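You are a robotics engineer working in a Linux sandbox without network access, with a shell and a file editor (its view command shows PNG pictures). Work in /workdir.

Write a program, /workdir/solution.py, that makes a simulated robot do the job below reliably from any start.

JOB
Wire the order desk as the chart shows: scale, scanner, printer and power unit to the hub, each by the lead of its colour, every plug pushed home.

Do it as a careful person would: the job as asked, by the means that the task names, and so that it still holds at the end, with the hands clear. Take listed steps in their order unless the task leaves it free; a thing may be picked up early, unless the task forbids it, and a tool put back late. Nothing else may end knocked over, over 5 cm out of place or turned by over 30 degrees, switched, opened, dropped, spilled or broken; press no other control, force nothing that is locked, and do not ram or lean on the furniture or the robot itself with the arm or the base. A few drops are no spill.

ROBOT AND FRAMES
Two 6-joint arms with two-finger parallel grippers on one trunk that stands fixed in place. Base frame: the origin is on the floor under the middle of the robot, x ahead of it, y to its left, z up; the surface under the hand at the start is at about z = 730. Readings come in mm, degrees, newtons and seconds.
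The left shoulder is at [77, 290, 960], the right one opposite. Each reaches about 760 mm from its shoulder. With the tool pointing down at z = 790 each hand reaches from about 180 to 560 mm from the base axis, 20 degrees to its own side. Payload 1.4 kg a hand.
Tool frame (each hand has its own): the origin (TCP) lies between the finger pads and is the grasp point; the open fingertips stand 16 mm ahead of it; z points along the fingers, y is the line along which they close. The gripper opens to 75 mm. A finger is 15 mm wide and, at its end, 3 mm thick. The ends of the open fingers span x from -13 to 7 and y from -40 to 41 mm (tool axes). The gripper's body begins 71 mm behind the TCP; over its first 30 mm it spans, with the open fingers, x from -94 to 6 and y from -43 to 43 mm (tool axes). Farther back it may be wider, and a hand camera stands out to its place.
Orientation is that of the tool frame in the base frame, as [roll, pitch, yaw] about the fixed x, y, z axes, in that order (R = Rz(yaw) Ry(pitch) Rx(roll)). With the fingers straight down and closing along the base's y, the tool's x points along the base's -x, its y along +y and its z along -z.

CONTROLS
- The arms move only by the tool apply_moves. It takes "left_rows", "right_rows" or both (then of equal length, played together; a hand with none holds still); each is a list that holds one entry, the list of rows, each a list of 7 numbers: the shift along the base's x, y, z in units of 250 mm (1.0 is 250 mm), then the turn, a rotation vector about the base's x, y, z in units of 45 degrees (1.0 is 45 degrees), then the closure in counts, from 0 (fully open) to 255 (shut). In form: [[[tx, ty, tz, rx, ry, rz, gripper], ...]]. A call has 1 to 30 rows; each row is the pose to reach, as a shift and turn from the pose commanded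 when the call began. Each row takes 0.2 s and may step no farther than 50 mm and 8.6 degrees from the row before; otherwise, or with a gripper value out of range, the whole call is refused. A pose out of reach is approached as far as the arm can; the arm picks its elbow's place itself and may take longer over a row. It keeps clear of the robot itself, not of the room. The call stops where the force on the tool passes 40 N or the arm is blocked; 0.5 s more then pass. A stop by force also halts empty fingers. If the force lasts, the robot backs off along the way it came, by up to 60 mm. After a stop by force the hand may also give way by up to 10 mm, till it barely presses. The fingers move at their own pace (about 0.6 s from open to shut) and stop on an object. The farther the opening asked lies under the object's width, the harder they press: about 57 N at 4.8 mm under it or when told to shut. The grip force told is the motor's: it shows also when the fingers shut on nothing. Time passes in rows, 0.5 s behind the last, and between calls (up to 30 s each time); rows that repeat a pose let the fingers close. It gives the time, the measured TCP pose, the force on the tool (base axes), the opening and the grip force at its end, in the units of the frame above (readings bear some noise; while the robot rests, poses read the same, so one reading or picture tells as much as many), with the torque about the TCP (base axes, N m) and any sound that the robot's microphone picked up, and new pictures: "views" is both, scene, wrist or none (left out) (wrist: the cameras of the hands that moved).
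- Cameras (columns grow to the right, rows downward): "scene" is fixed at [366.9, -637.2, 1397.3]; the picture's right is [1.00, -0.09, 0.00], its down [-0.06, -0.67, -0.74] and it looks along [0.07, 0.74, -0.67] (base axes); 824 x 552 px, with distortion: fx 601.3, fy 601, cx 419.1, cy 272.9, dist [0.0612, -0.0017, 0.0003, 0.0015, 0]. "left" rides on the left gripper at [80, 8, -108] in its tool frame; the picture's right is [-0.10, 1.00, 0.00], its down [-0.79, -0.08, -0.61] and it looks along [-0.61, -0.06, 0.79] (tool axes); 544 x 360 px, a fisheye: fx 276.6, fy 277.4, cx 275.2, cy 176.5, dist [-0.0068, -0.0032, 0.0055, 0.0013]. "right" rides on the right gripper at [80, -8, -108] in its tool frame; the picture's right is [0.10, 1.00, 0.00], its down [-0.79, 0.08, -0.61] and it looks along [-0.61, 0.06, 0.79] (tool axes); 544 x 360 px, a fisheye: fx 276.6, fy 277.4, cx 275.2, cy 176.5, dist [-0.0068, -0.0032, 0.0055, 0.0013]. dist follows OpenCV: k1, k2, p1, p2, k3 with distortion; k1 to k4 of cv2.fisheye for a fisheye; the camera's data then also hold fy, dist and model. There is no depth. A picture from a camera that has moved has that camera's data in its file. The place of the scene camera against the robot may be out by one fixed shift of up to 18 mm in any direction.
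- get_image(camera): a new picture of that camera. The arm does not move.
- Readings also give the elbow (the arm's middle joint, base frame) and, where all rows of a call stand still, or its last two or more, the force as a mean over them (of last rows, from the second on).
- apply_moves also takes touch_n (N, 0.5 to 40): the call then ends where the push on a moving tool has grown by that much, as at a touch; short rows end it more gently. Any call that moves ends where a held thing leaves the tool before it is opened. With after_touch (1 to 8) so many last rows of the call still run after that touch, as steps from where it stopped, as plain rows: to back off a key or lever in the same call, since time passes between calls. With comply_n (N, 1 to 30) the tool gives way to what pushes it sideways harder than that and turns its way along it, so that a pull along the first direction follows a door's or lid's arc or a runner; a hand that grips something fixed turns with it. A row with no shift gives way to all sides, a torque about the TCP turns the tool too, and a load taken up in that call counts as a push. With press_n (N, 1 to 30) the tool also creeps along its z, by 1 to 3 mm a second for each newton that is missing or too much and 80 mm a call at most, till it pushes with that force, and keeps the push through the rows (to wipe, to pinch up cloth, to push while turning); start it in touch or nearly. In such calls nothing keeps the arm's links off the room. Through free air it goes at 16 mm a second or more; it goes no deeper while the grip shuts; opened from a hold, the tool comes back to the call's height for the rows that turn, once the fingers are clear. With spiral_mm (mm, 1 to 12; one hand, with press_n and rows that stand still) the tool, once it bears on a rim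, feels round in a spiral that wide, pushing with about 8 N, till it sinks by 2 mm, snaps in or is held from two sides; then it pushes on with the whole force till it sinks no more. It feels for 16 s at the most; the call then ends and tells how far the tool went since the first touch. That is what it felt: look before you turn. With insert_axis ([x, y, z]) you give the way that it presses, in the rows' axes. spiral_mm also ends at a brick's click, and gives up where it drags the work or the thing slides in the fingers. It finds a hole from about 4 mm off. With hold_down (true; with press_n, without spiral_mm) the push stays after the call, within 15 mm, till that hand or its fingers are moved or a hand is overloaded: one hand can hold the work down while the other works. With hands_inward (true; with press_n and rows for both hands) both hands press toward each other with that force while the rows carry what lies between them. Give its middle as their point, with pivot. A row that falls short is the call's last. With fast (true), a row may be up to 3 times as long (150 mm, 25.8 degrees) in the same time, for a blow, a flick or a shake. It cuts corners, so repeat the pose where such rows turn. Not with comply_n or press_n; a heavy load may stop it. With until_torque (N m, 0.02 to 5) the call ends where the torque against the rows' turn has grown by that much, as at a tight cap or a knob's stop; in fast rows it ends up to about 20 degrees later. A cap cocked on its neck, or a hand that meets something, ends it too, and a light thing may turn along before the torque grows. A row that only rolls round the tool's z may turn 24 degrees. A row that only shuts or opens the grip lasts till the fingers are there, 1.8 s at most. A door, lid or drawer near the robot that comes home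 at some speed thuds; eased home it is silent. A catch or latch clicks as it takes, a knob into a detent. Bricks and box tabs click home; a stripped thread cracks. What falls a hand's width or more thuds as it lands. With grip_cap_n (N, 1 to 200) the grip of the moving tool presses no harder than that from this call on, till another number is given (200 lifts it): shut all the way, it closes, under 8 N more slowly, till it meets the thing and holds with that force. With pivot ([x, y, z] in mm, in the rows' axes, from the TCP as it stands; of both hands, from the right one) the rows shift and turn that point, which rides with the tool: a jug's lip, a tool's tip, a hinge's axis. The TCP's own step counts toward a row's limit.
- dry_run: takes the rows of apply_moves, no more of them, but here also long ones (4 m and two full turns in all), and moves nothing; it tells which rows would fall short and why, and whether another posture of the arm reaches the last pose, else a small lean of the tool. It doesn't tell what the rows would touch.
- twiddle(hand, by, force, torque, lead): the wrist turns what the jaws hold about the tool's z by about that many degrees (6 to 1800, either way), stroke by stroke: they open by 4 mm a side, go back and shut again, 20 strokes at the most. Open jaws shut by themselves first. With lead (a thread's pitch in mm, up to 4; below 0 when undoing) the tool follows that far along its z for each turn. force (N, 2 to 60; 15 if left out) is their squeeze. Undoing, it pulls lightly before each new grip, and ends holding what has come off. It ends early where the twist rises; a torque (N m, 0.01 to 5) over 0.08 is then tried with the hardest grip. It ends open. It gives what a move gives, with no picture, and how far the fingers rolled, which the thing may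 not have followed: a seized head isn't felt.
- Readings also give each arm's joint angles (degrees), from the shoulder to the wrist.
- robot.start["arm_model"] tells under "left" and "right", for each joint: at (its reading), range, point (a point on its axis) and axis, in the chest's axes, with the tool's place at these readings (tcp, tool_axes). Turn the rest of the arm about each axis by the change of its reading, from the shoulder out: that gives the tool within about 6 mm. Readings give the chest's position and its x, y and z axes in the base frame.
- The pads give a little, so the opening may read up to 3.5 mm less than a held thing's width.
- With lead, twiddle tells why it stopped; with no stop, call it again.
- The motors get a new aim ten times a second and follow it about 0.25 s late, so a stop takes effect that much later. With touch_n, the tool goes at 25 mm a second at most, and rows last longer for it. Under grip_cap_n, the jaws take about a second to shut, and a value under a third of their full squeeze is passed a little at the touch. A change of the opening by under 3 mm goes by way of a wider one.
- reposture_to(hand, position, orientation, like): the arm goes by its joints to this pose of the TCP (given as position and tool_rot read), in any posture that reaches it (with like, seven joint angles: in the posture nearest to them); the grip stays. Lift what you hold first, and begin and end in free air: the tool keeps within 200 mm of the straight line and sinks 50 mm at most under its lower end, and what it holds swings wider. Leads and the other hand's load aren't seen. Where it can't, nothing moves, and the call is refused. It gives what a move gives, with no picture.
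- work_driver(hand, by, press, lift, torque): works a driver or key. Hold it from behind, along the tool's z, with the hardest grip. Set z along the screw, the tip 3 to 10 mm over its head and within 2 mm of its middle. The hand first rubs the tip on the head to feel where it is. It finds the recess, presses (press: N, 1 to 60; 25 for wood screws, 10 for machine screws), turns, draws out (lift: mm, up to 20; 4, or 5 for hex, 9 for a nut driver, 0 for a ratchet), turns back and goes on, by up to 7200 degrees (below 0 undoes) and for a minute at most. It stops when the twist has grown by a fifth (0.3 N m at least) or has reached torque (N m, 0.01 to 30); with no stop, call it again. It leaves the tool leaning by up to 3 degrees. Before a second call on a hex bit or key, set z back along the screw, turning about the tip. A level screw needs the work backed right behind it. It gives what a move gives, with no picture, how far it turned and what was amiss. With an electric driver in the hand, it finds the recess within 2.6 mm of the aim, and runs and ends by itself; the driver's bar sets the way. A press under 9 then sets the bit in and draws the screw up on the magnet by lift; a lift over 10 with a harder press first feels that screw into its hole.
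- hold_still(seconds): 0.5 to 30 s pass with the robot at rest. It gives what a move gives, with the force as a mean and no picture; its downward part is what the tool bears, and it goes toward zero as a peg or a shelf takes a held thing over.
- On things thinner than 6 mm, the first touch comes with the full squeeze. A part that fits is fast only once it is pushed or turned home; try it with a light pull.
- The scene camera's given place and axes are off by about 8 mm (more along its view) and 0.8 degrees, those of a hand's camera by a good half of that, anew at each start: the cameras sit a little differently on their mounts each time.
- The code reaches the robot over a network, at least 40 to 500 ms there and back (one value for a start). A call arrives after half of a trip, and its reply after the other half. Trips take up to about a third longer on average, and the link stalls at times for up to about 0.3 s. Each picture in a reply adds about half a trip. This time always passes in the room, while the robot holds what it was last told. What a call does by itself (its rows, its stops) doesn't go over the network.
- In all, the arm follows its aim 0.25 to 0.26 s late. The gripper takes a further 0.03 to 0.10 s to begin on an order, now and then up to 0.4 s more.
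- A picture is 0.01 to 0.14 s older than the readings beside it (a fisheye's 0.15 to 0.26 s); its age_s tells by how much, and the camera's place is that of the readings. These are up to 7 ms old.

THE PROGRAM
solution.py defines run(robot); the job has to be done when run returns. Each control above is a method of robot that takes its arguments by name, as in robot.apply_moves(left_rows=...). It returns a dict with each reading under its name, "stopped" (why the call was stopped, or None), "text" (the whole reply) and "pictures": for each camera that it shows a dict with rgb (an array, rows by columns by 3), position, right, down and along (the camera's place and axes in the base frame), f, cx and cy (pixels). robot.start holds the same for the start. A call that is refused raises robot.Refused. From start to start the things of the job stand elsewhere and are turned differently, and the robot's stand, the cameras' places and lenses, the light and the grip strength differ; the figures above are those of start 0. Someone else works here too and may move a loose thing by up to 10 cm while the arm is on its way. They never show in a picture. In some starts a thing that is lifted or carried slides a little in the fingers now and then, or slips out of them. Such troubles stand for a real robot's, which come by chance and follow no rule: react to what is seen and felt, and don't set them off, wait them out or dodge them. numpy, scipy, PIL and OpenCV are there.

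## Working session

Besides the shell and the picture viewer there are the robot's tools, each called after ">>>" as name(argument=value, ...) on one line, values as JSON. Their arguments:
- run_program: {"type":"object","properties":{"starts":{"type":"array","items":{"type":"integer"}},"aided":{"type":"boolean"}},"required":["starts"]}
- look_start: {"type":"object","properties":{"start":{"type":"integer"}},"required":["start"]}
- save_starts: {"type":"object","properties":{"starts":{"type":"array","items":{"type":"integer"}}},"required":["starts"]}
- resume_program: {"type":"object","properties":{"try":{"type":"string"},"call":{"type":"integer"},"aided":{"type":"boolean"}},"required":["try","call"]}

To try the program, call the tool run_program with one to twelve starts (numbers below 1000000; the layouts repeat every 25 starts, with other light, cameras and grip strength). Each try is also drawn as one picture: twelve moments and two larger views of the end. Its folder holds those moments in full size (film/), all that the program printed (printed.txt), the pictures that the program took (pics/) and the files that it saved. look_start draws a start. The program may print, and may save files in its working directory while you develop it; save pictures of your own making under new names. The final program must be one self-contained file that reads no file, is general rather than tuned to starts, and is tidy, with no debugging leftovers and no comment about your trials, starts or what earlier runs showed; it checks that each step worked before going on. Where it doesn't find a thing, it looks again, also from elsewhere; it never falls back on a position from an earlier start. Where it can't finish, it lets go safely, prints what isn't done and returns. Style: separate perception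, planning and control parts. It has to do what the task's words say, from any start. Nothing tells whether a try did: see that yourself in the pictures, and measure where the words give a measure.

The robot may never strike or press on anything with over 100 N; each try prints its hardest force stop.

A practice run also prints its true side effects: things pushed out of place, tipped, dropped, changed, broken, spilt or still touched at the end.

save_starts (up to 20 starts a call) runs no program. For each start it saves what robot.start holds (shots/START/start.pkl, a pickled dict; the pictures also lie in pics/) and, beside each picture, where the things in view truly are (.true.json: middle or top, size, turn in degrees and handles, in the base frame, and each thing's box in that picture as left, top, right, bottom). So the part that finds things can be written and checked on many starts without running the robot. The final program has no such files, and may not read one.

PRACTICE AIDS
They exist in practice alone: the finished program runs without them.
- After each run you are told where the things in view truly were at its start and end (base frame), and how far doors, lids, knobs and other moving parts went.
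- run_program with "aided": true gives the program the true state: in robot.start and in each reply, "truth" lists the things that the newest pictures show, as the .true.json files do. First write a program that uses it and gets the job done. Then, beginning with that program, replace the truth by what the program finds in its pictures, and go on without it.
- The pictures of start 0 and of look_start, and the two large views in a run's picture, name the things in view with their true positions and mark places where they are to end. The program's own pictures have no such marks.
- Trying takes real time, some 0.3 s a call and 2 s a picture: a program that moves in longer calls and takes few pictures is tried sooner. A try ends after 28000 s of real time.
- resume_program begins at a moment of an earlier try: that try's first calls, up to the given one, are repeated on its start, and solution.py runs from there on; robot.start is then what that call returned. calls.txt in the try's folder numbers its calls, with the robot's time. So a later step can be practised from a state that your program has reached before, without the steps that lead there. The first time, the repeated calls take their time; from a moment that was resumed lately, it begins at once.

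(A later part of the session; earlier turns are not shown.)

View /workdir/v/m2.png

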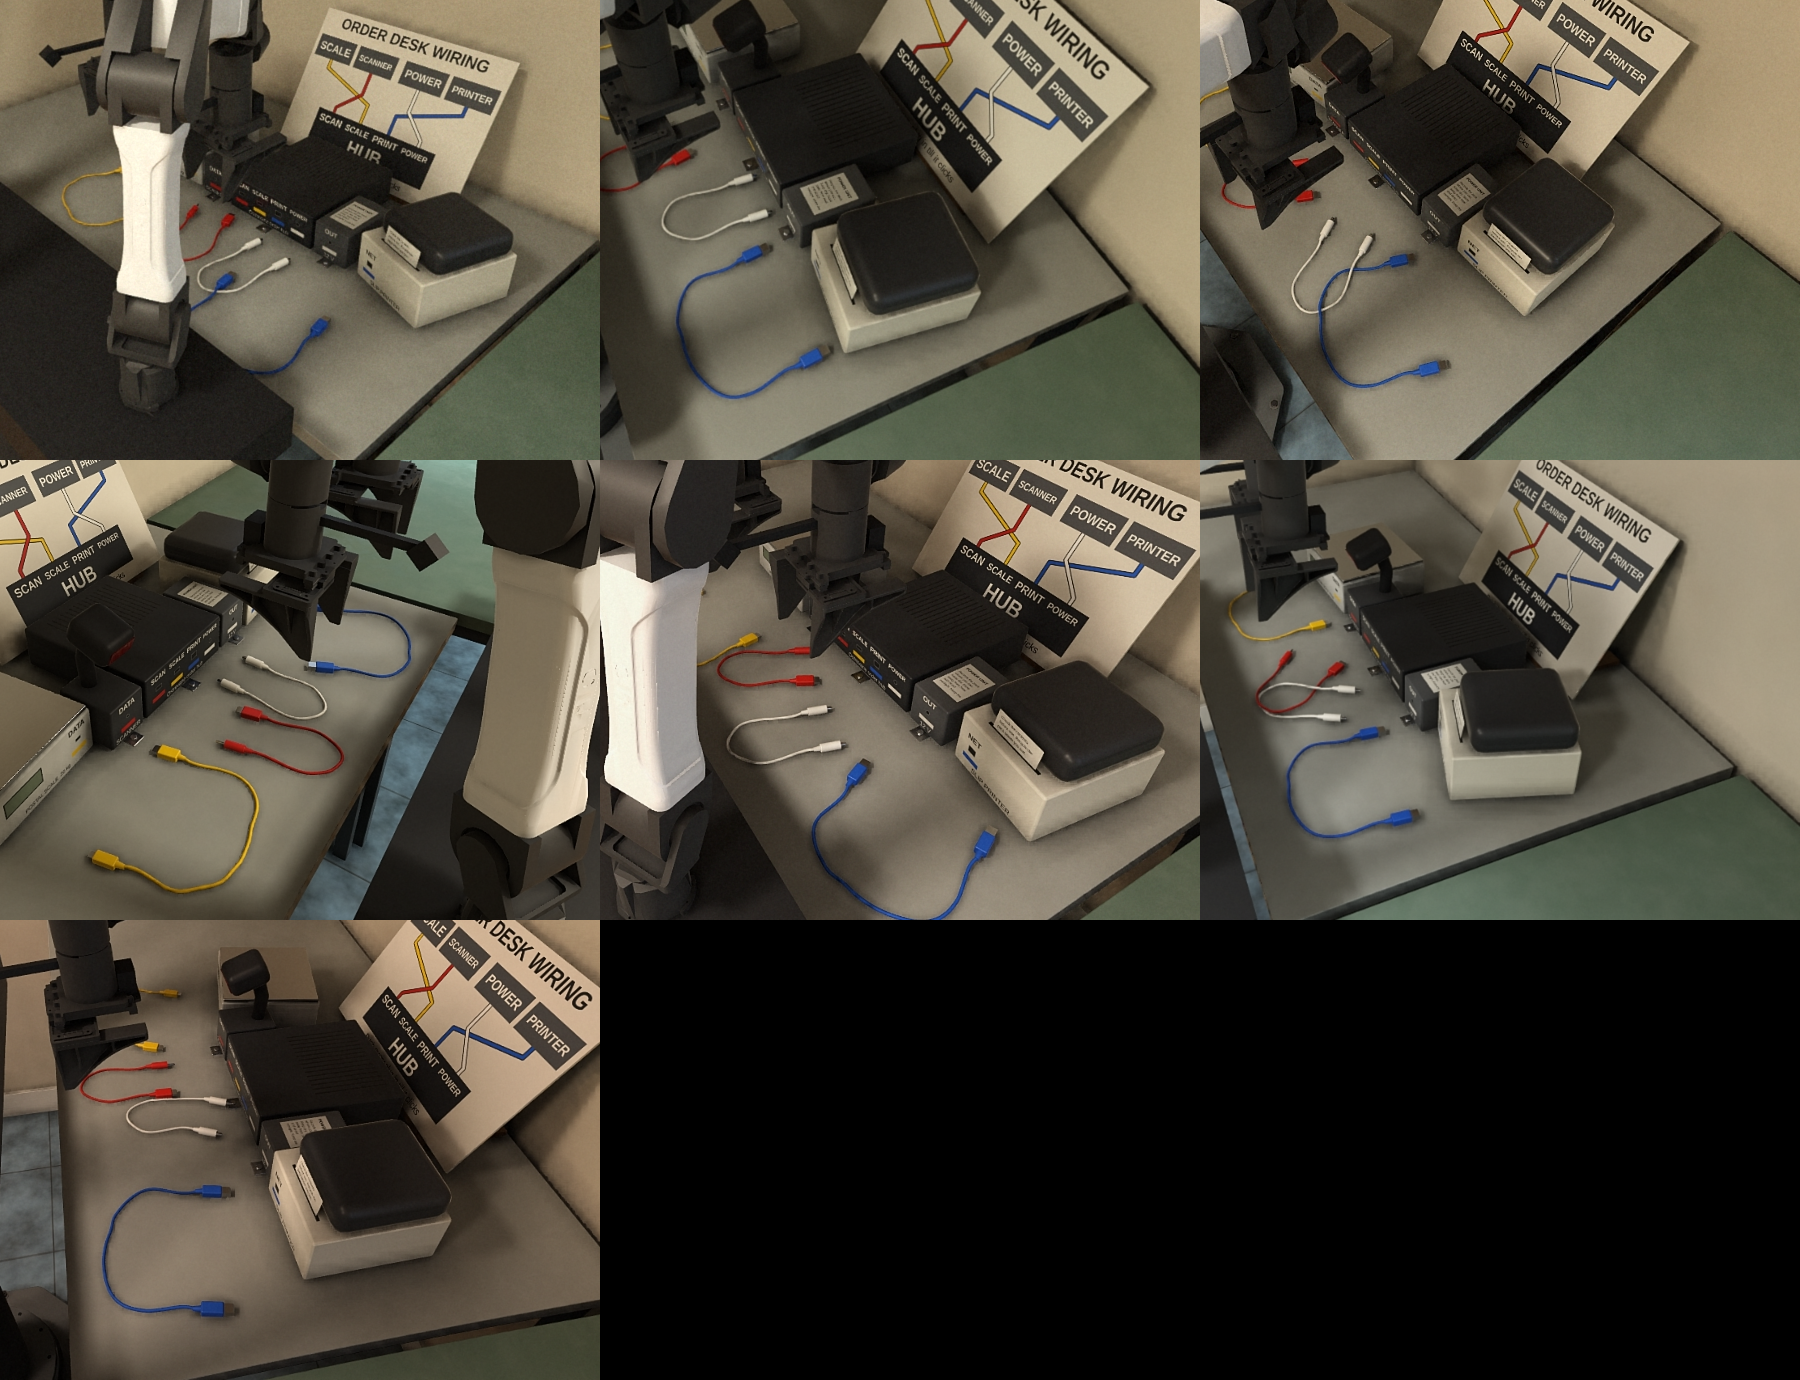

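```bash
cd /workdir; cat > solution.py <<'EOF'
import numpy as np, pickle, os, sys
from scipy.spatial.transform import Rotation as Rot
R0=np.diag([-1.,1,-1])
def ori(yaw,tilt):
    return Rot.from_euler('z',yaw,degrees=True).as_matrix()@Rot.from_euler('y',-tilt,degrees=True).as_matrix()@R0
class Arm:
    def __init__(s,robot,h):
        s.r=robot;s.h=h
        s.p=np.array(robot.start[h+'_position'],float);s.R=Rot.from_euler('xyz',robot.start[h+'_tool_rot'],degrees=True).as_matrix();s.g=0
    def go(s,p,R,g=None,**kw):
        if g is not None:s.g=g
        d=np.array(p,float)-s.p;w=Rot.from_matrix(R@s.R.T).as_rotvec(degrees=True)
        n=int(max(1,np.ceil(np.linalg.norm(d)/30),np.ceil(np.linalg.norm(w)/7)))
        rows=[[*(d*(i+1)/n/250),*(w*(i+1)/n/45),s.g] for i in range(n)]
        rows+= [rows[-1]]*2
        o=s.r.apply_moves(**{s.h+'_rows':[[[float(x) for x in r] for r in rows]]},**kw)
        s.p=np.array(p,float);s.R=R
        print(s.h,'cmd',p,'->',o[s.h+'_position'],o[s.h+'_tool_rot'],o[s.h+'_contact_force'],o['stopped'],o[s.h+'_joint angles'])
        return o
def run(robot):
    print(os.getcwd(), os.path.exists('/workdir/shots'), sys.version, os.cpu_count())
    print([a for a in dir(robot) if not a.startswith('_')])
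    L=Arm(robot,'left');Rr=Arm(robot,'right')
    out=[]
    o=L.go([300,330,950],ori(0,20),views='both');out.append(o);print(o['text']);print(o.keys())
    for p,t in [([380,-200,900],15),([420,-220,800],30),([470,-220,775],30),([470,-80,775],30),([490,30,775],30),([480,0,800],40),([380,0,900],15)]:
        out.append(Rr.go(p,ori(0,t),views='wrist'))
    Rr.go([300,-250,950],ori(0,10))
    for p,t in [([380,200,900],15),([490,100,775],30),([490,200,775],30),([510,310,775],30),([400,310,860],10),([486,239,760],0),([445,164,760],25)]:
        out.append(L.go(p,ori(0,t),views='wrist'))
    print(out[-1].get('truth'))
    pickle.dump(out,open('out.pkl','wb'))
EOF
```

```text
(no output)
```

>>> run_program(starts=[0], aided=true)

```text
start 0: the program ran to its end; ended at 36 s after 16 calls; force stops 0; side effects: none; picture: runs/003_start0/film.png
truly, at the start (base frame, mm): red lead middle [350.0, 150.0, 733.0]; red plug middle [445.0, 164.0, 736.0], turned -104.0 degrees; red plug middle [426.0, 95.0, 735.0], turned -103.0 degrees; yellow lead middle [396.0, 335.0, 732.0]; yellow plug middle [500.0, 415.0, 734.0], turned -95.0 degrees; yellow plug middle [486.0, 239.0, 735.0], turned -95.0 degrees; blue lead middle [348.0, -180.0, 732.0]; blue plug middle [433.0, -283.0, 736.0], turned -99.0 degrees; blue plug middle [462.0, -109.0, 736.0], turned -99.0 degrees; white lead middle [397.0, 35.0, 733.0]; white plug middle [477.0, -14.0, 736.0], turned -99.0 degrees; white plug middle [489.0, 56.0, 736.0], turned -100.0 degrees; slip printer middle [635.0, -228.0, 794.0], turned -97.0 degrees
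truly, at the end (base frame, mm): red lead middle [350.0, 150.0, 733.0]; red plug middle [445.0, 164.0, 736.0], turned -104.0 degrees; red plug middle [426.0, 95.0, 735.0], turned -103.0 degrees; yellow lead middle [396.0, 335.0, 732.0]; yellow plug middle [500.0, 415.0, 734.0], turned -95.0 degrees; yellow plug middle [486.0, 239.0, 735.0], turned -95.0 degrees; blue lead middle [348.0, -180.0, 732.0]; blue plug middle [433.0, -283.0, 736.0], turned -99.0 degrees; blue plug middle [462.0, -109.0, 736.0], turned -99.0 degrees; white lead middle [397.0, 35.0, 733.0]; white plug middle [477.0, -14.0, 736.0], turned -99.0 degrees; white plug middle [489.0, 56.0, 736.0], turned -100.0 degrees; postal scale middle [660.0, 344.0, 767.0], turned -76.0 degrees; slip printer middle [635.0, -228.0, 794.0], turned -97.0 degrees; wiring chart middle [861.0, 50.0, 868.0], turned -90.0 degrees
.5]
left cmd [445, 164, 760] -> [470.4, 246.5, 765.5] [179.7, 4.7, -178.1] [-1.7, 1.1, -0.3] stopped in row 3 (left hand): the arm was blocked; the commanded pose is now the measured one [6.9, 48.9, 0.0, 84.6, 41.9, 91.0, 8.8]
[{'name': 'red lead', 'centre': [350.0, 150.0, 733.0], 'corners': [[405.0, 100.0, 735.0], [422.0, 170.0, 736.0], [317.0, 184.0, 732.0], [304.0, 140.0, 732.0]], 'top_z': 736.0}, {'name': 'red plug', 'centre': [445.0, 164.0, 736.0], 'size': [12.0, 12.0, 52.0], 'yaw': -104.0, 'tilt': 90, 'foot_top_z': [730.0, 742.0]}, {'name': 'red plug', 'centre': [426.0, 95.0, 735.0], 'size': [17.0, 10.0, 47.0], 'yaw': -103.0, 'tilt': 90, 'foot_top_z': [730.0, 740.0]}, {'name': 'yellow lead', 'centre': [396.0, 335.0, 732.0], 'corners': [[465.0, 241.0, 735.0], [480.0, 416.0, 734.0], [376.0, 406.0, 732.0], [366.0, 264.0, 732.0]], 'top_z': 735.0}, {'name': 'yellow plug', 'centre': [500.0, 415.0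, 734.0], 'size': [14.0, 9.0, 44.0], 'yaw': -95.0, 'tilt': 90, 'foot_top_z': [730.0, 739.0]}, {'name': 'yellow plug', 'centre': [486.0, 239.0, 735.0], 'size': [17.0, 10.0, 47.0], 'yaw': -95.0, 'tilt': 90, 'foot_top_z': [730.0, 740.0]}, {'name': 'blue lead', 'centre': [348.0, -180.0, 732.0], 'corners': [[410.0, -279.0, 736.0], [438.0, -106.0, 736.0], [346.0, -100.0, 732.0], [316.0, -253.0, 732.0]], 'top_z': 736.0}, {'name': 'blue plug', 'centre': [433.0, -283.0, 736.0], 'size': [15.0, 12.0, 51.0], 'yaw': -99.0, 'tilt': 90, 'foot_top_z': [730.0, 742.0]}, {'name': 'blue plug', 'centre': [462.0, -109.0, 736.0], 'size': [15.0, 12.0, 51.0], 'yaw': -99.0, 'tilt': 90, 'foot_top_z': [730.0, 742.0]}, {'name': 'white lead', 'centre': [397.0, 35.0, 733.0], 'corners': [[456.0, -11.0, 736.0], [467.0, 60.0, 736.0], [365.0, 70.0, 732.0], [352.0, 22.0, 732.0]], 'top_z': 736.0}, {'name': 'white plug', 'centre': [477.0, -14.0, 736.0], 'size': [12.0, 12.0, 48.0], 'yaw': -99.0, 'tilt': 90, 'foot_top_z': [730.0, 742.0]}, {'name': 'white plug', 'centre': [489.0, 56.0, 736.0], 'size': [12.0, 12.0, 48.0], 'yaw': -100.0, 'tilt': 90, 'foot_top_z': [730.0, 742.0]}, {'name': 'postal scale', 'centre': [660.0, 344.0, 767.0], 'size': [190.0, 180.0, 75.0], 'yaw': -76.0, 'tilt': 0, 'foot_top_z': [730.0, 805.0]}, {'name': 'slip printer', 'centre': [635.0, -228.0, 794.0], 'size': [150.0, 180.0, 128.0], 'yaw': -97.0, 'tilt': 0, 'foot_top_z': [730.0, 858.0]}, {'name': 'wiring chart', 'centre': [861.0, 50.0, 868.0], 'size': [420.0, 145.0, 277.0], 'yaw': -90.0, 'tilt': 0, 'foot_top_z': [730.0, 1007.0]}]
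```

```bash
cd /workdir; ls runs/003_start0 runs/003_start0/*/ | head -80; cut -c1-400 runs/003_start0/printed.txt; cat runs/003_start0/calls.txt | cut -c1-200
```

```text
runs/003_start0:
calls.txt
film
film.png
out.pkl
pics
printed.txt
solution.py

runs/003_start0/film/:
00_0s.png
01_2s.png
02_2s.png
03_9s.png
04_15s.png
05_15s.png
06_21s.png
07_21s.png
08_26s.png
09_33s.png
10_33s.png
11_36s.png

runs/003_start0/pics/:
000_left.json
000_left.png
000_right.json
000_right.png
000_scene.json
000_scene.png
001_left.json
001_left.png
001_scene.json
001_scene.png
002_right.json
002_right.png
003_right.json
003_right.png
004_right.json
004_right.png
006_right.json
006_right.png
007_right.json
007_right.png
008_right.json
008_right.png
010_right.json
010_right.png
013_left.json
013_left.png
014_left.json
014_left.png
016_left.json
016_left.png
017_left.json
017_left.png
018_left.json
018_left.png
020_left.json
020_left.png
021_left.json
021_left.png
/workdir/runs/003_start0 True 3.13.15 (main, Aug  5 2026, 12:25:43) [GCC 15.3.0] 2
['Refused', 'start']
left cmd [300, 330, 950] -> [299.3, 331.6, 950.2] [179.8, 19.9, -180.0] [1.8, 0.2, 0.8] None [-7.9, -15.4, 0.0, 124.5, 51.2, 87.5, -7.4]
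time_s: 2.5
left_position: [299.3, 331.6, 950.2]
left_tool_rot: [179.8, 19.9, -180.0]
left_contact_force: [1.8, 0.2, 0.8]
left_mean force: [1.33, 0.08, 0.52]
left_moment: [-0.01, 0.01, 0.04]
left_finger_gap: 75.1
left_grip_force: 0.0
left_joint angles: [-7.9, -15.4, 0.0, 124.5, 51.2, 87.5, -7.4]
left_elbow: [9.9, 292.9, 1215.0]
right_position: [311.8, -116.9, 974.6]
right_tool_rot: [179.6, 0.0, -179.8]
right_contact_force: [0.1, 0.6, 0.3]
right_mean force: [0.15, -0.01, -0.1]
right_moment: [-0.01, -0.03, 0.02]
right_finger_gap: 75.1
right_grip_force: 0.1
right_joint angles: [31.6, 16.5, 0.0, 86.8, 76.5, 89.7, 31.4]
right_elbow: [141.0, -249.9, 1213.1]
left joints allow a turn about the tool's z of: [120.0, -130.0]
chest position: [-0.0, 0.0, 960.1]
chest axes: [[1.0, 0.0, 0.0], [0.0, 1.0, 0.0], [0.0, 0.0, 1.0]]
dict_keys(['stopped', 'text', 'time_s', 'left_position', 'left_tool_rot', 'left_contact_force', 'left_mean force', 'left_moment', 'left_finger_gap', 'left_grip_force', 'left_joint angles', 'left_elbow', 'right_position', 'right_tool_rot', 'right_contact_force', 'right_mean force', 'right_moment', 'right_finger_gap', 'right_grip_force', 'right_joint angles', 'right_elbow', "left joints allow a turn
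right cmd [380, -200, 900] -> [381.1, -197.4, 900.2] [179.7, 14.9, -179.9] [1.9, 1.6, 0.9] None [17.6, 12.5, 0.0, 108.3, 44.9, 94.2, 17.0]
right cmd [420, -220, 800] -> [424.6, -217.2, 802.9] [179.6, 30.2, -180.0] [-0.4, 0.4, 0.6] None [14.4, 20.2, 0.0, 127.5, 2.9, 96.8, 12.5]
right cmd [470, -220, 775] -> [469.5, -215.5, 776.4] [-179.9, 29.9, -179.9] [-1.2, -0.5, 1.1] None [13.1, 31.8, 0.0, 116.7, 2.3, 96.6, 11.3]
right cmd [470, -80, 775] -> [467.9, -79.2, 775.4] [179.7, 30.0, -179.7] [-0.6, -0.2, 0.0] None [31.2, 40.4, 0.0, 100.9, 12.3, 104.6, 27.4]
right cmd [490, 30, 775] -> [487.7, 31.0, 776.0] [179.6, 30.0, -179.8] [-1.4, -0.9, 0.0] None [40.7, 56.9, 0.0, 68.9, 30.3, 108.7, 36.5]
right cmd [480, 0, 800] -> [478.5, 0.1, 796.2] [179.6, 39.6, 179.6] [1.0, 0.3, -0.1] None [40.9, 44.4, 0.0, 91.4, 12.1, 114.6, 34.0]
right cmd [380, 0, 900] -> [380.4, -1.6, 894.9] [-179.3, 15.0, -179.7] [-0.4, 0.1, -0.5] None [43.2, 36.0, 0.0, 75.5, 57.9, 100.7, 42.1]
right cmd [300, -250, 950] -> [301.8, -247.4, 948.9] [180.0, 10.2, -179.9] [1.3, 0.9, -0.1] None [11.6, -4.8, 0.0, 115.4, 59.4, 92.0, 11.3]
left cmd [380, 200, 900] -> [381.1, 200.5, 902.3] [-179.7, 15.3, 179.9] [-1.4, 1.0, 0.4] None [17.1, 11.8, 0.0, 108.6, 44.8, 94.1, 16.4]
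left cmd [490, 100, 775] -> [483.7, 106.5, 773.8] [179.7, 29.0, 180.0] [-1.3, 1.2, 0.4] None [27.0, 41.2, 0.0, 99.5, 13.0, 102.9, 24.0]
left cmd [490, 200, 775] -> [489.2, 200.1, 773.4] [179.6, 29.7, -179.9] [1.1, 0.0, -0.4] None [14.8, 36.0, 0.0, 109.9, 5.3, 97.7, 13.0]
left cmd [510, 310, 775] -> [505.1, 310.9, 776.2] [179.8, 29.3, -179.9] [0.6, -0.3, 1.1] None [-1.4, 36.2, 0.0, 108.7, 5.8, 89.6, -1.2]
left cmd [400, 310, 860] -> [399.1, 309.8, 856.2] [-179.9, 9.8, -179.8] [0.3, 1.1, -1.2] None [-1.6, 20.7, 0.0, 108.0, 41.5, 89.7, -1.4]
left cmd [486, 239, 760] -> [474.1, 250.2, 766.4] [179.7, -0.9, -179.7] [2.0, -0.2, -1.3] stopped in row 7 (left hand): the arm was blocked; the commanded pose is now the measured one [6.2, 54.7, 0.0, 73.9, 52.2, 90.2, 6.5]
left cmd [445, 164, 760] -> [470.4, 246.5, 765.5] [179.7, 4.7, -178.1] [-1.7, 1.1, -0.3] stopped in row 3 (left hand): the arm was blocked; the commanded pose is now the measured one [6.9, 48.9, 0.0, 84.6, 41.9, 91.0, 8.8]
[{'name': 'red lead', 'centre': [350.0, 150.0, 733.0], 'corners': [[405.0, 100.0, 735.0], [422.0, 170.0, 736.0], [317.0, 184.0, 732.0], [304.0, 140.0, 732.0]], 'top_z': 736.0}, {'name': 'red plug', 'centre': [445.0, 164.0, 736.0], 'size': [12.0, 12.0, 52.0], 'yaw': -104.0, 'tilt': 90, 'foot_top_z': [730.0, 742.0]}, {'name': 'red plug', 'centre': [426.0, 95.0, 735.0], 'size': [17.0, 10.0, 47.0], 'y
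1 2.5 s apply_moves
2 5.0 s apply_moves
3 7.2 s apply_moves
4 9.0 s apply_moves
5 11.3 s apply_moves
6 13.4 s apply_moves
7 15.2 s apply_moves
8 17.5 s apply_moves
9 20.7 s apply_moves
10 23.1 s apply_moves
11 25.8 s apply_moves
12 28.0 s apply_moves
13 30.2 s apply_moves
14 32.5 s apply_moves
15 34.7 s apply_moves
16 36.2 s apply_moves
```

View /workdir/runs/003_start0/film.png

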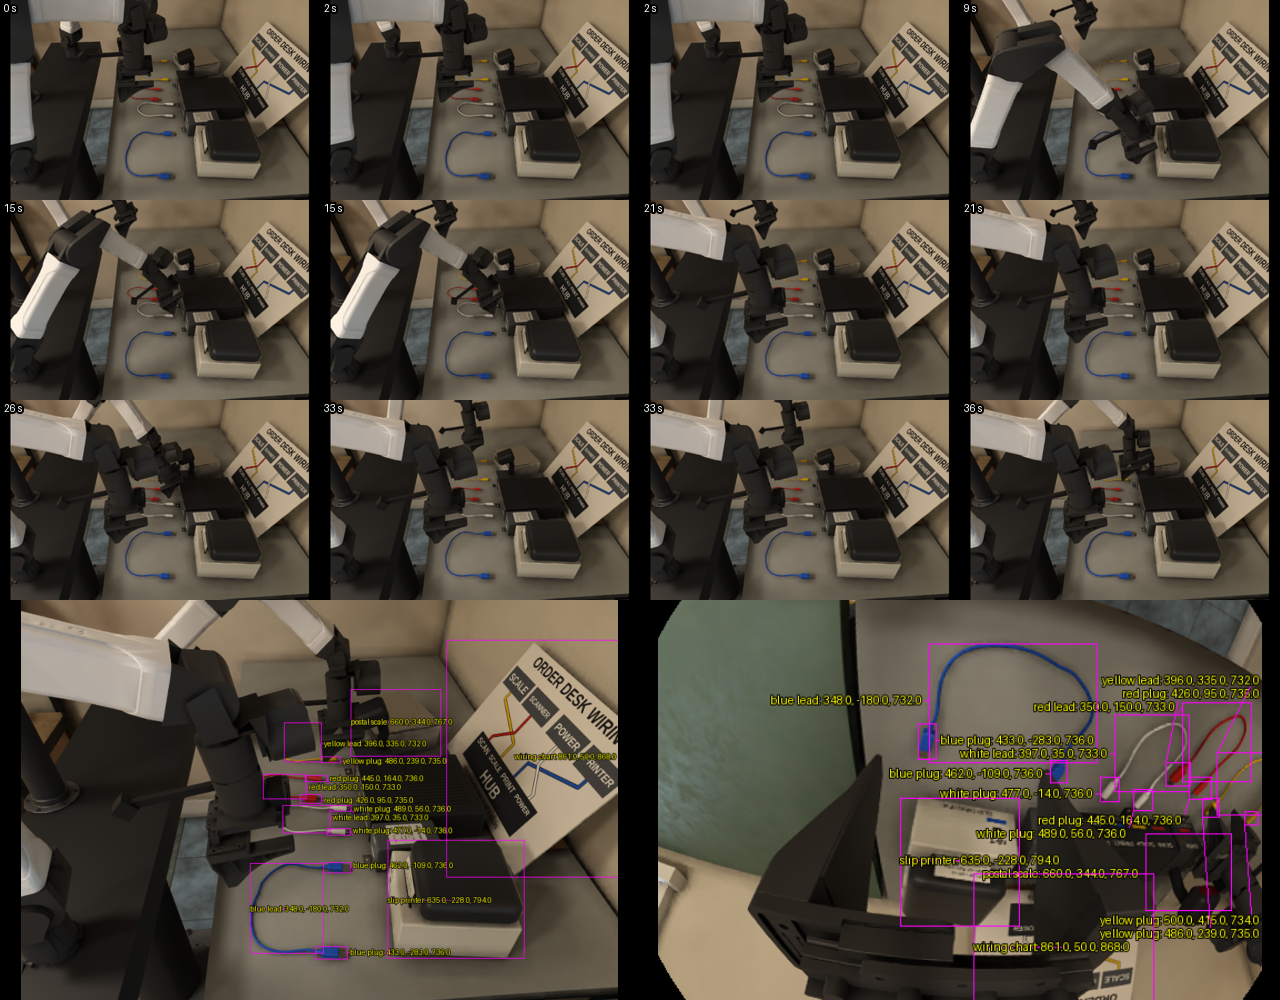

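```bash
cd /workdir; cat > mont.py <<'EOF'
import sys,cv2,numpy as np
def mont(files,out,scale=1.5,cols=2,rot=True,gamma=0.7,crop=None):
    ims=[]
    for f in files:
        im=cv2.imread(f) if isinstance(f,str) else f
        if rot: im=im[::-1,::-1]
        if crop: im=im[crop[1]:crop[3],crop[0]:crop[2]]
        im=(255*(im/255.)**gamma).astype(np.uint8)
        im=cv2.resize(im,None,fx=scale,fy=scale,interpolation=cv2.INTER_CUBIC)
        if isinstance(f,str): cv2.putText(im,f.split('/')[-1],(5,18),0,0.6,(0,255,255),1)
        ims.append(im)
    while len(ims)%cols: ims.append(np.zeros_like(ims[0]))
    cv2.imwrite(out,np.vstack([np.hstack(ims[i:i+cols]) for i in range(0,len(ims),cols)]))
EOF
python3 -c "
from mont import *
d='runs/003_start0/pics/'
mont([d+x+'.png' for x in ['002_right','004_right','006_right','007_right','008_right','010_right']],'v/a.png')
mont([d+x+'.png' for x in ['013_left','014_left','016_left','017_left','018_left','020_left']],'v/b.png')
"
```

```text
(no output)
```

View /workdir/v/a.png

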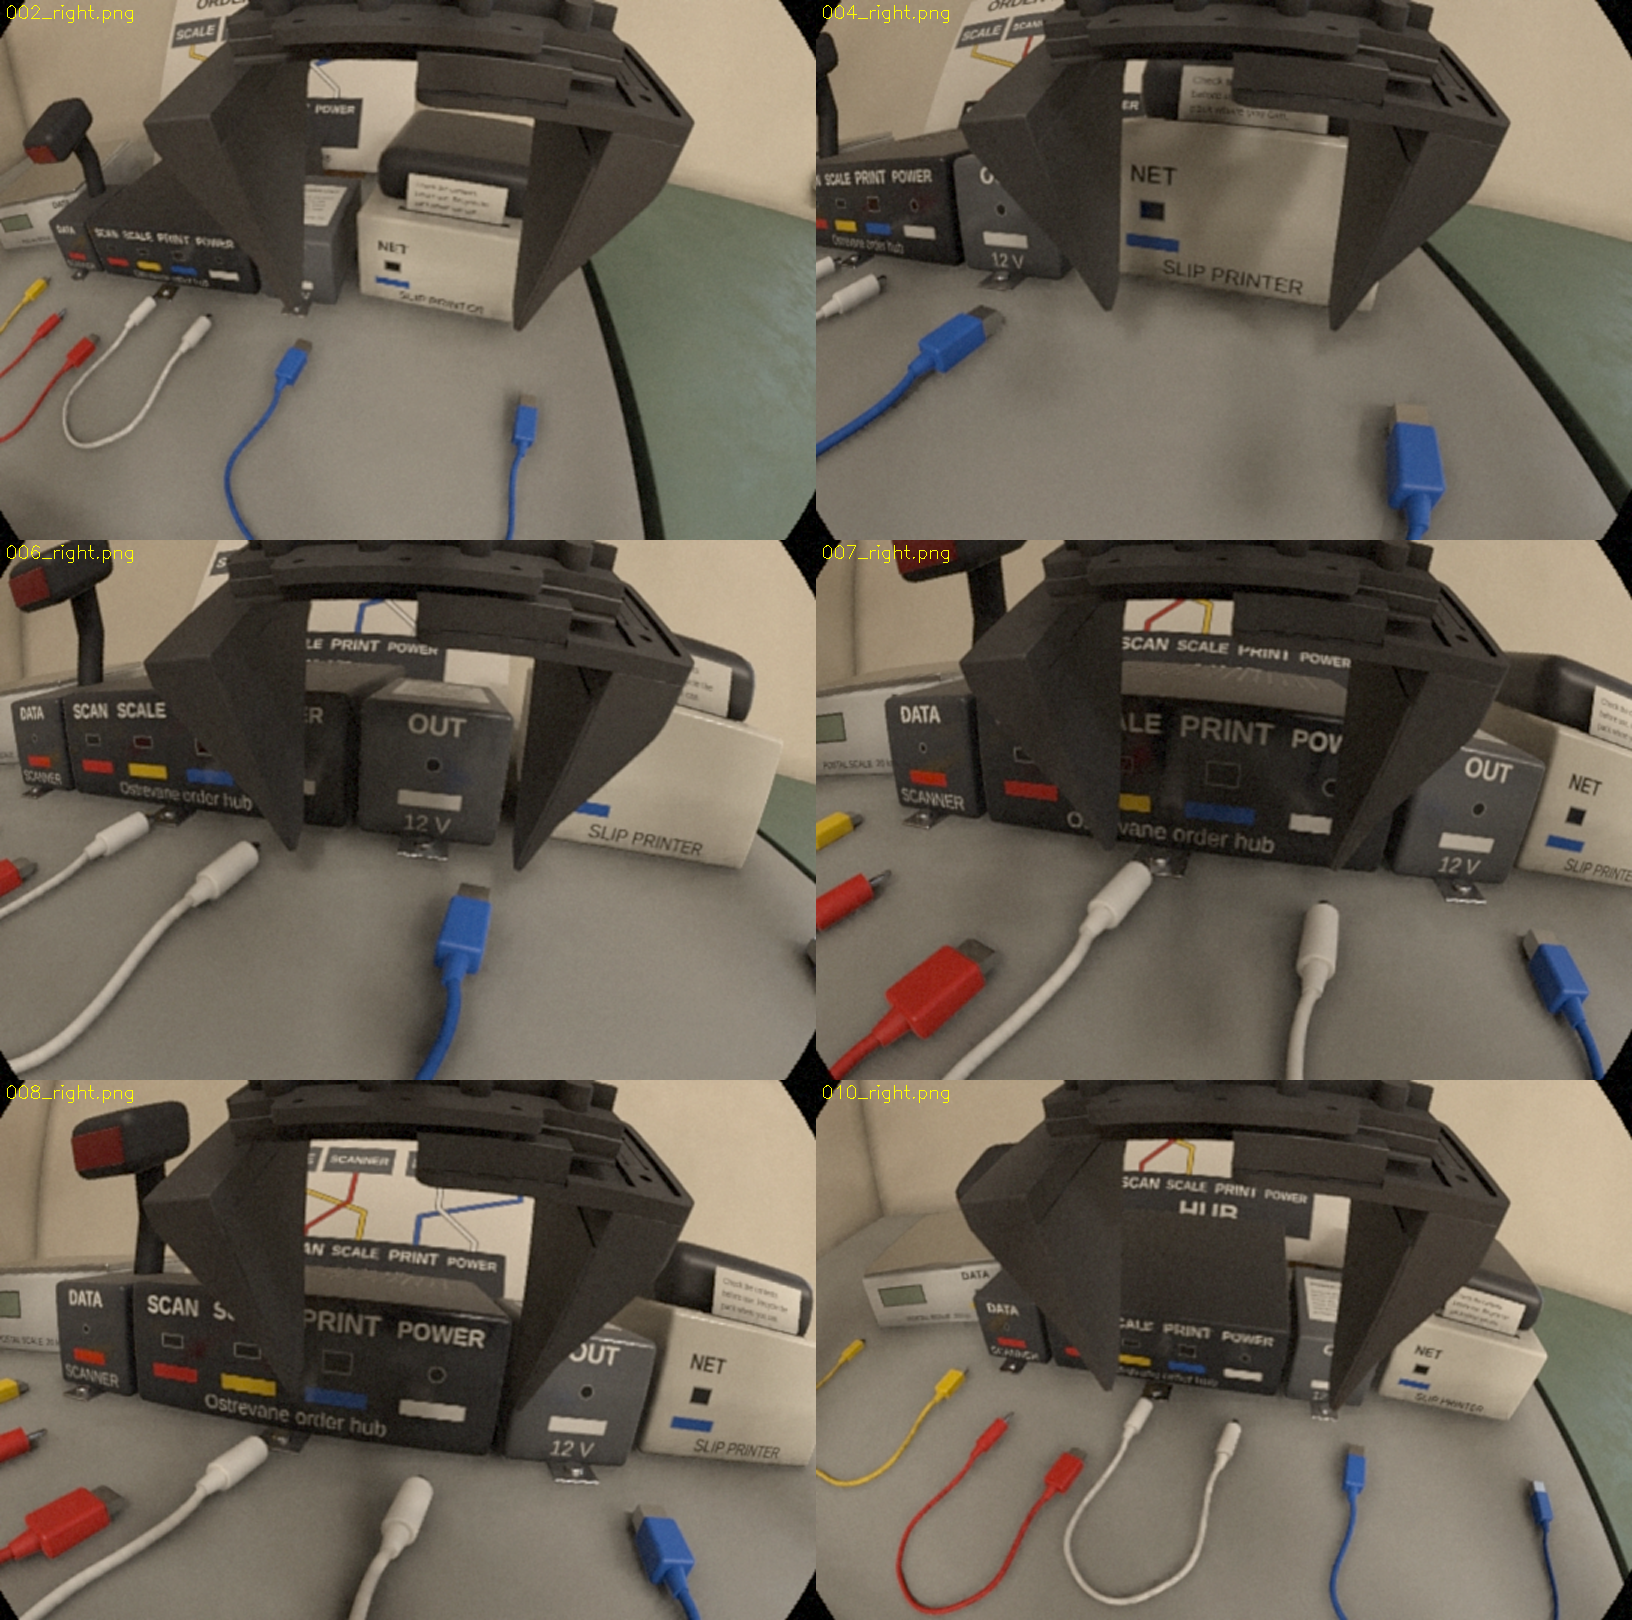

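View /workdir/v/b.png

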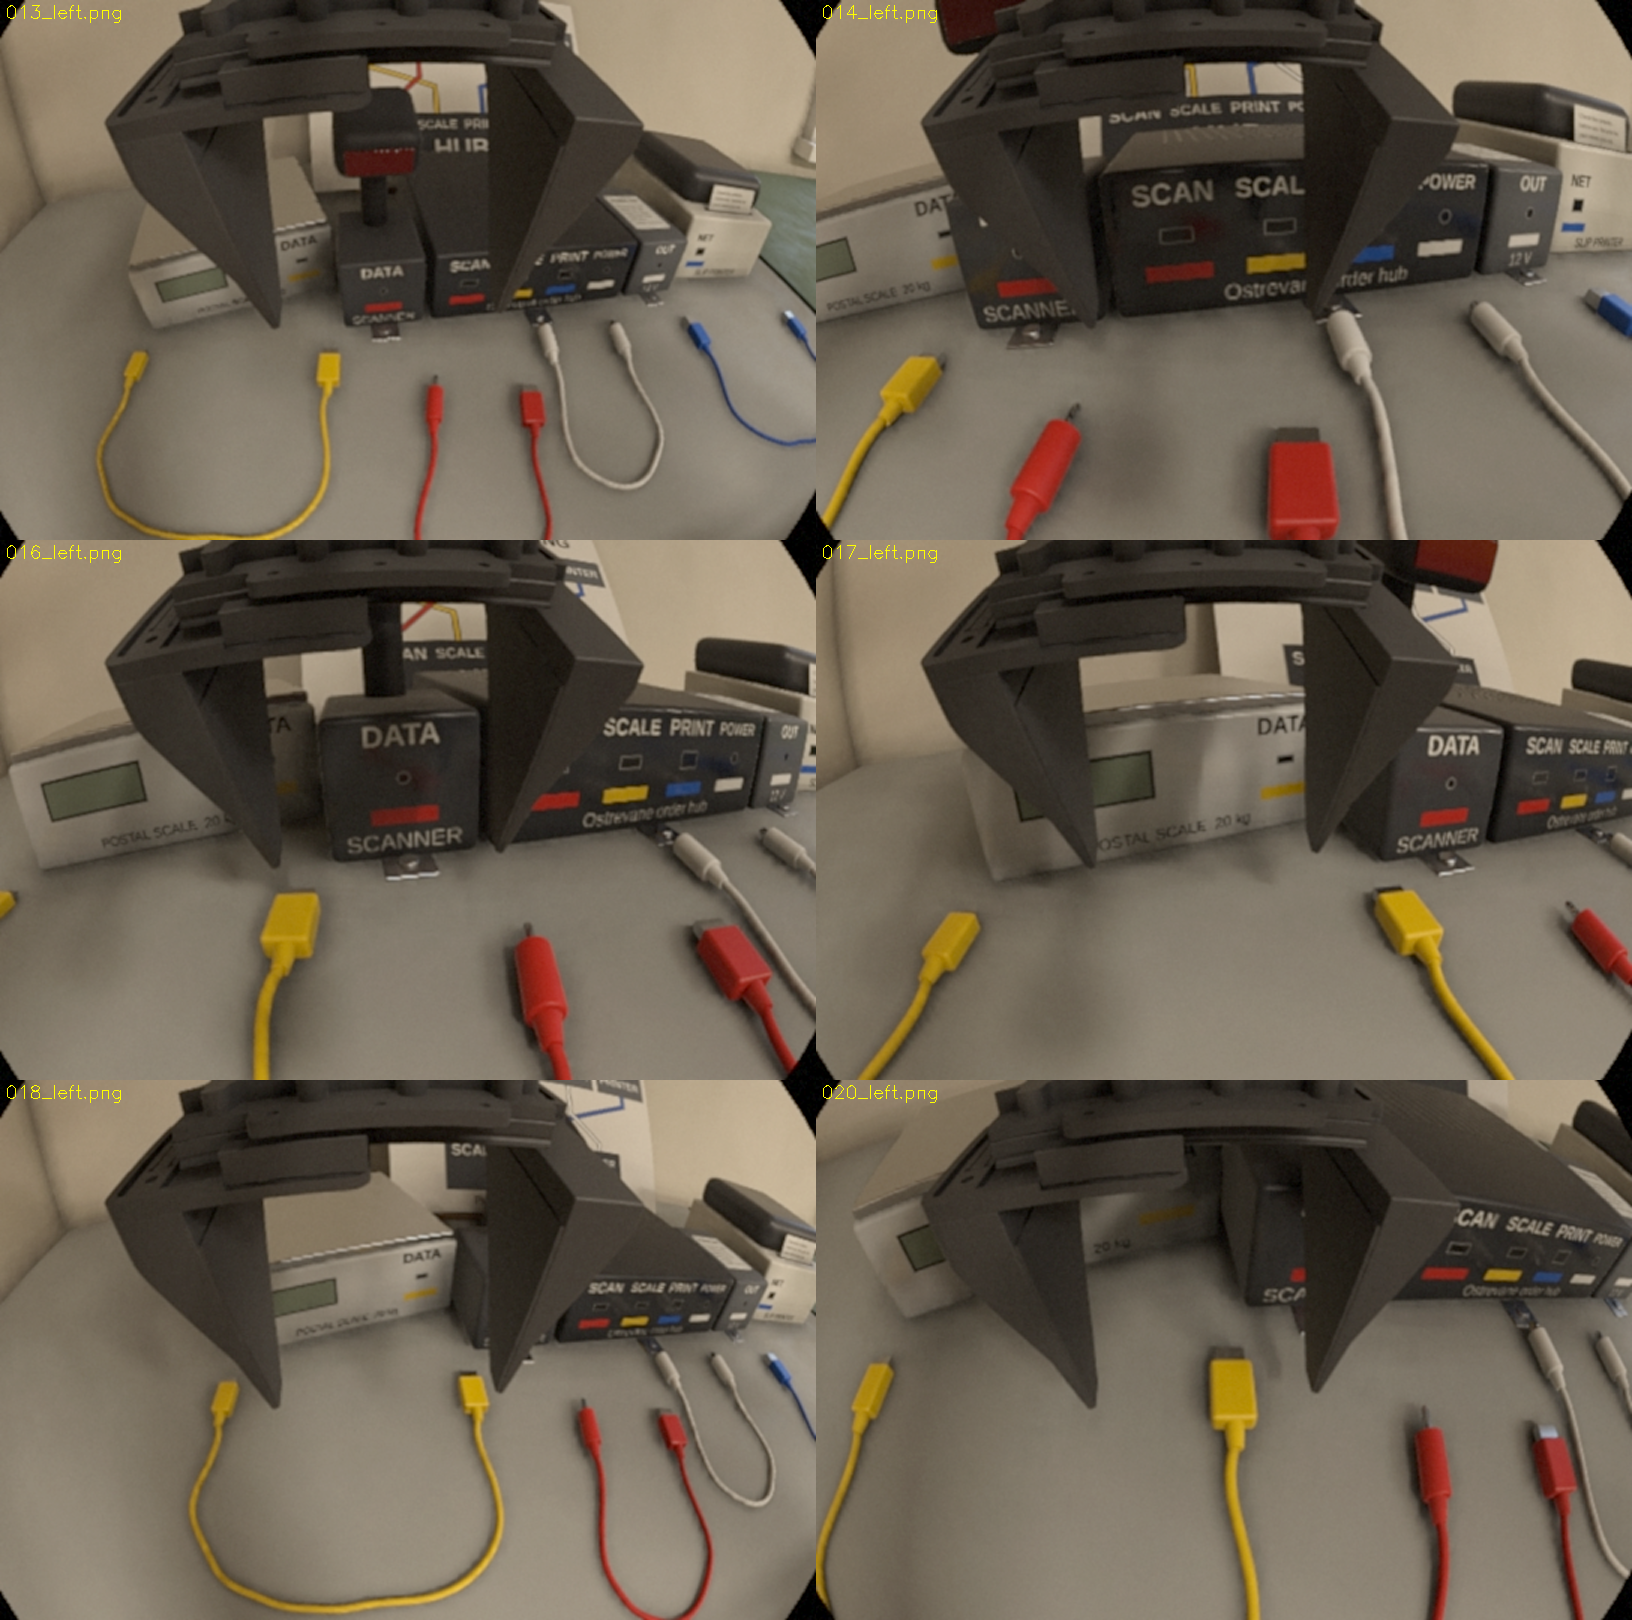

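```bash
cd /workdir; cat > geo.py <<'EOF'
import numpy as np,cv2,json
from scipy.spatial.transform import Rotation as Rot
class Cam:
    def __init__(s,d):
        s.p=np.array(d['position'],float)
        M=np.array([d['right'],d['down'],d['along']],float).T
        u,_,vt=np.linalg.svd(M);s.R=u@vt
        s.f=np.array([d['f'],d['fy']]);s.c=np.array([d['cx'],d['cy']]);s.k=np.array(d['dist']);s.model=d['model']
    def pix(s,q):
        q=np.asarray(q,float)
        if s.model=='fisheye':
            r=np.hypot(q[...,0],q[...,1])+1e-12;t=np.arctan2(r,q[...,2]);t2=t*t
            td=t*(1+t2*(s.k[0]+t2*(s.k[1]+t2*(s.k[2]+t2*s.k[3]))))
            return q[...,:2]*(td/r)[...,None]*s.f+s.c
        x=q[...,0]/q[...,2];y=q[...,1]/q[...,2];r2=x*x+y*y;k1,k2,p1,p2,k3=s.k
        a=1+r2*(k1+r2*(k2+r2*k3))
        return np.stack([x*a+2*p1*x*y+p2*(r2+2*x*x),y*a+p1*(r2+2*y*y)+2*p2*x*y],-1)*s.f+s.c
    def proj(s,P): return s.pix((np.asarray(P,float)-s.p)@s.R)
    def ray(s,uv):
        m=(np.asarray(uv,float)-s.c)/s.f;td=np.hypot(m[...,0],m[...,1])+1e-12;t=td.copy()
        for _ in range(6):
            t2=t*t;t=td/(1+t2*(s.k[0]+t2*(s.k[1]+t2*(s.k[2]+t2*s.k[3]))))
        return np.concatenate([m*(np.sin(t)/td)[...,None],np.cos(t)[...,None]],-1)
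    def on_z(s,uv,z):
        d=s.ray(uv)@s.R.T
        return s.p+d*((z-s.p[2])/d[...,2])[...,None]
EOF
python3 -c "
from geo import *;from mont import *;import pickle
out=pickle.load(open('runs/003_start0/out.pkl','rb'))
T=[t for t in out[-1]['truth'] if 'plug' in t['name']]
ims=[]
for i in [1,3,5,7,8,9,12,13]:
  for c,p in out[i]['pictures'].items():
    cam=Cam(p);im=p['rgb'][...,::-1].copy()
    for t in T:
        a=np.radians(t['yaw']+90);d=np.array([np.cos(a),np.sin(a),0])*t['size'][2]/2
        u=cam.proj([t['centre']-d,t['centre']+d]);cv2.line(im,tuple((u[0]*16).astype(int)),tuple((u[1]*16).astype(int)),(0,255,0),1,cv2.LINE_AA,4)
    ims.append(im)
mont(ims,'v/a.png',scale=1.0,cols=3)
"
```

```text
(no output)
```

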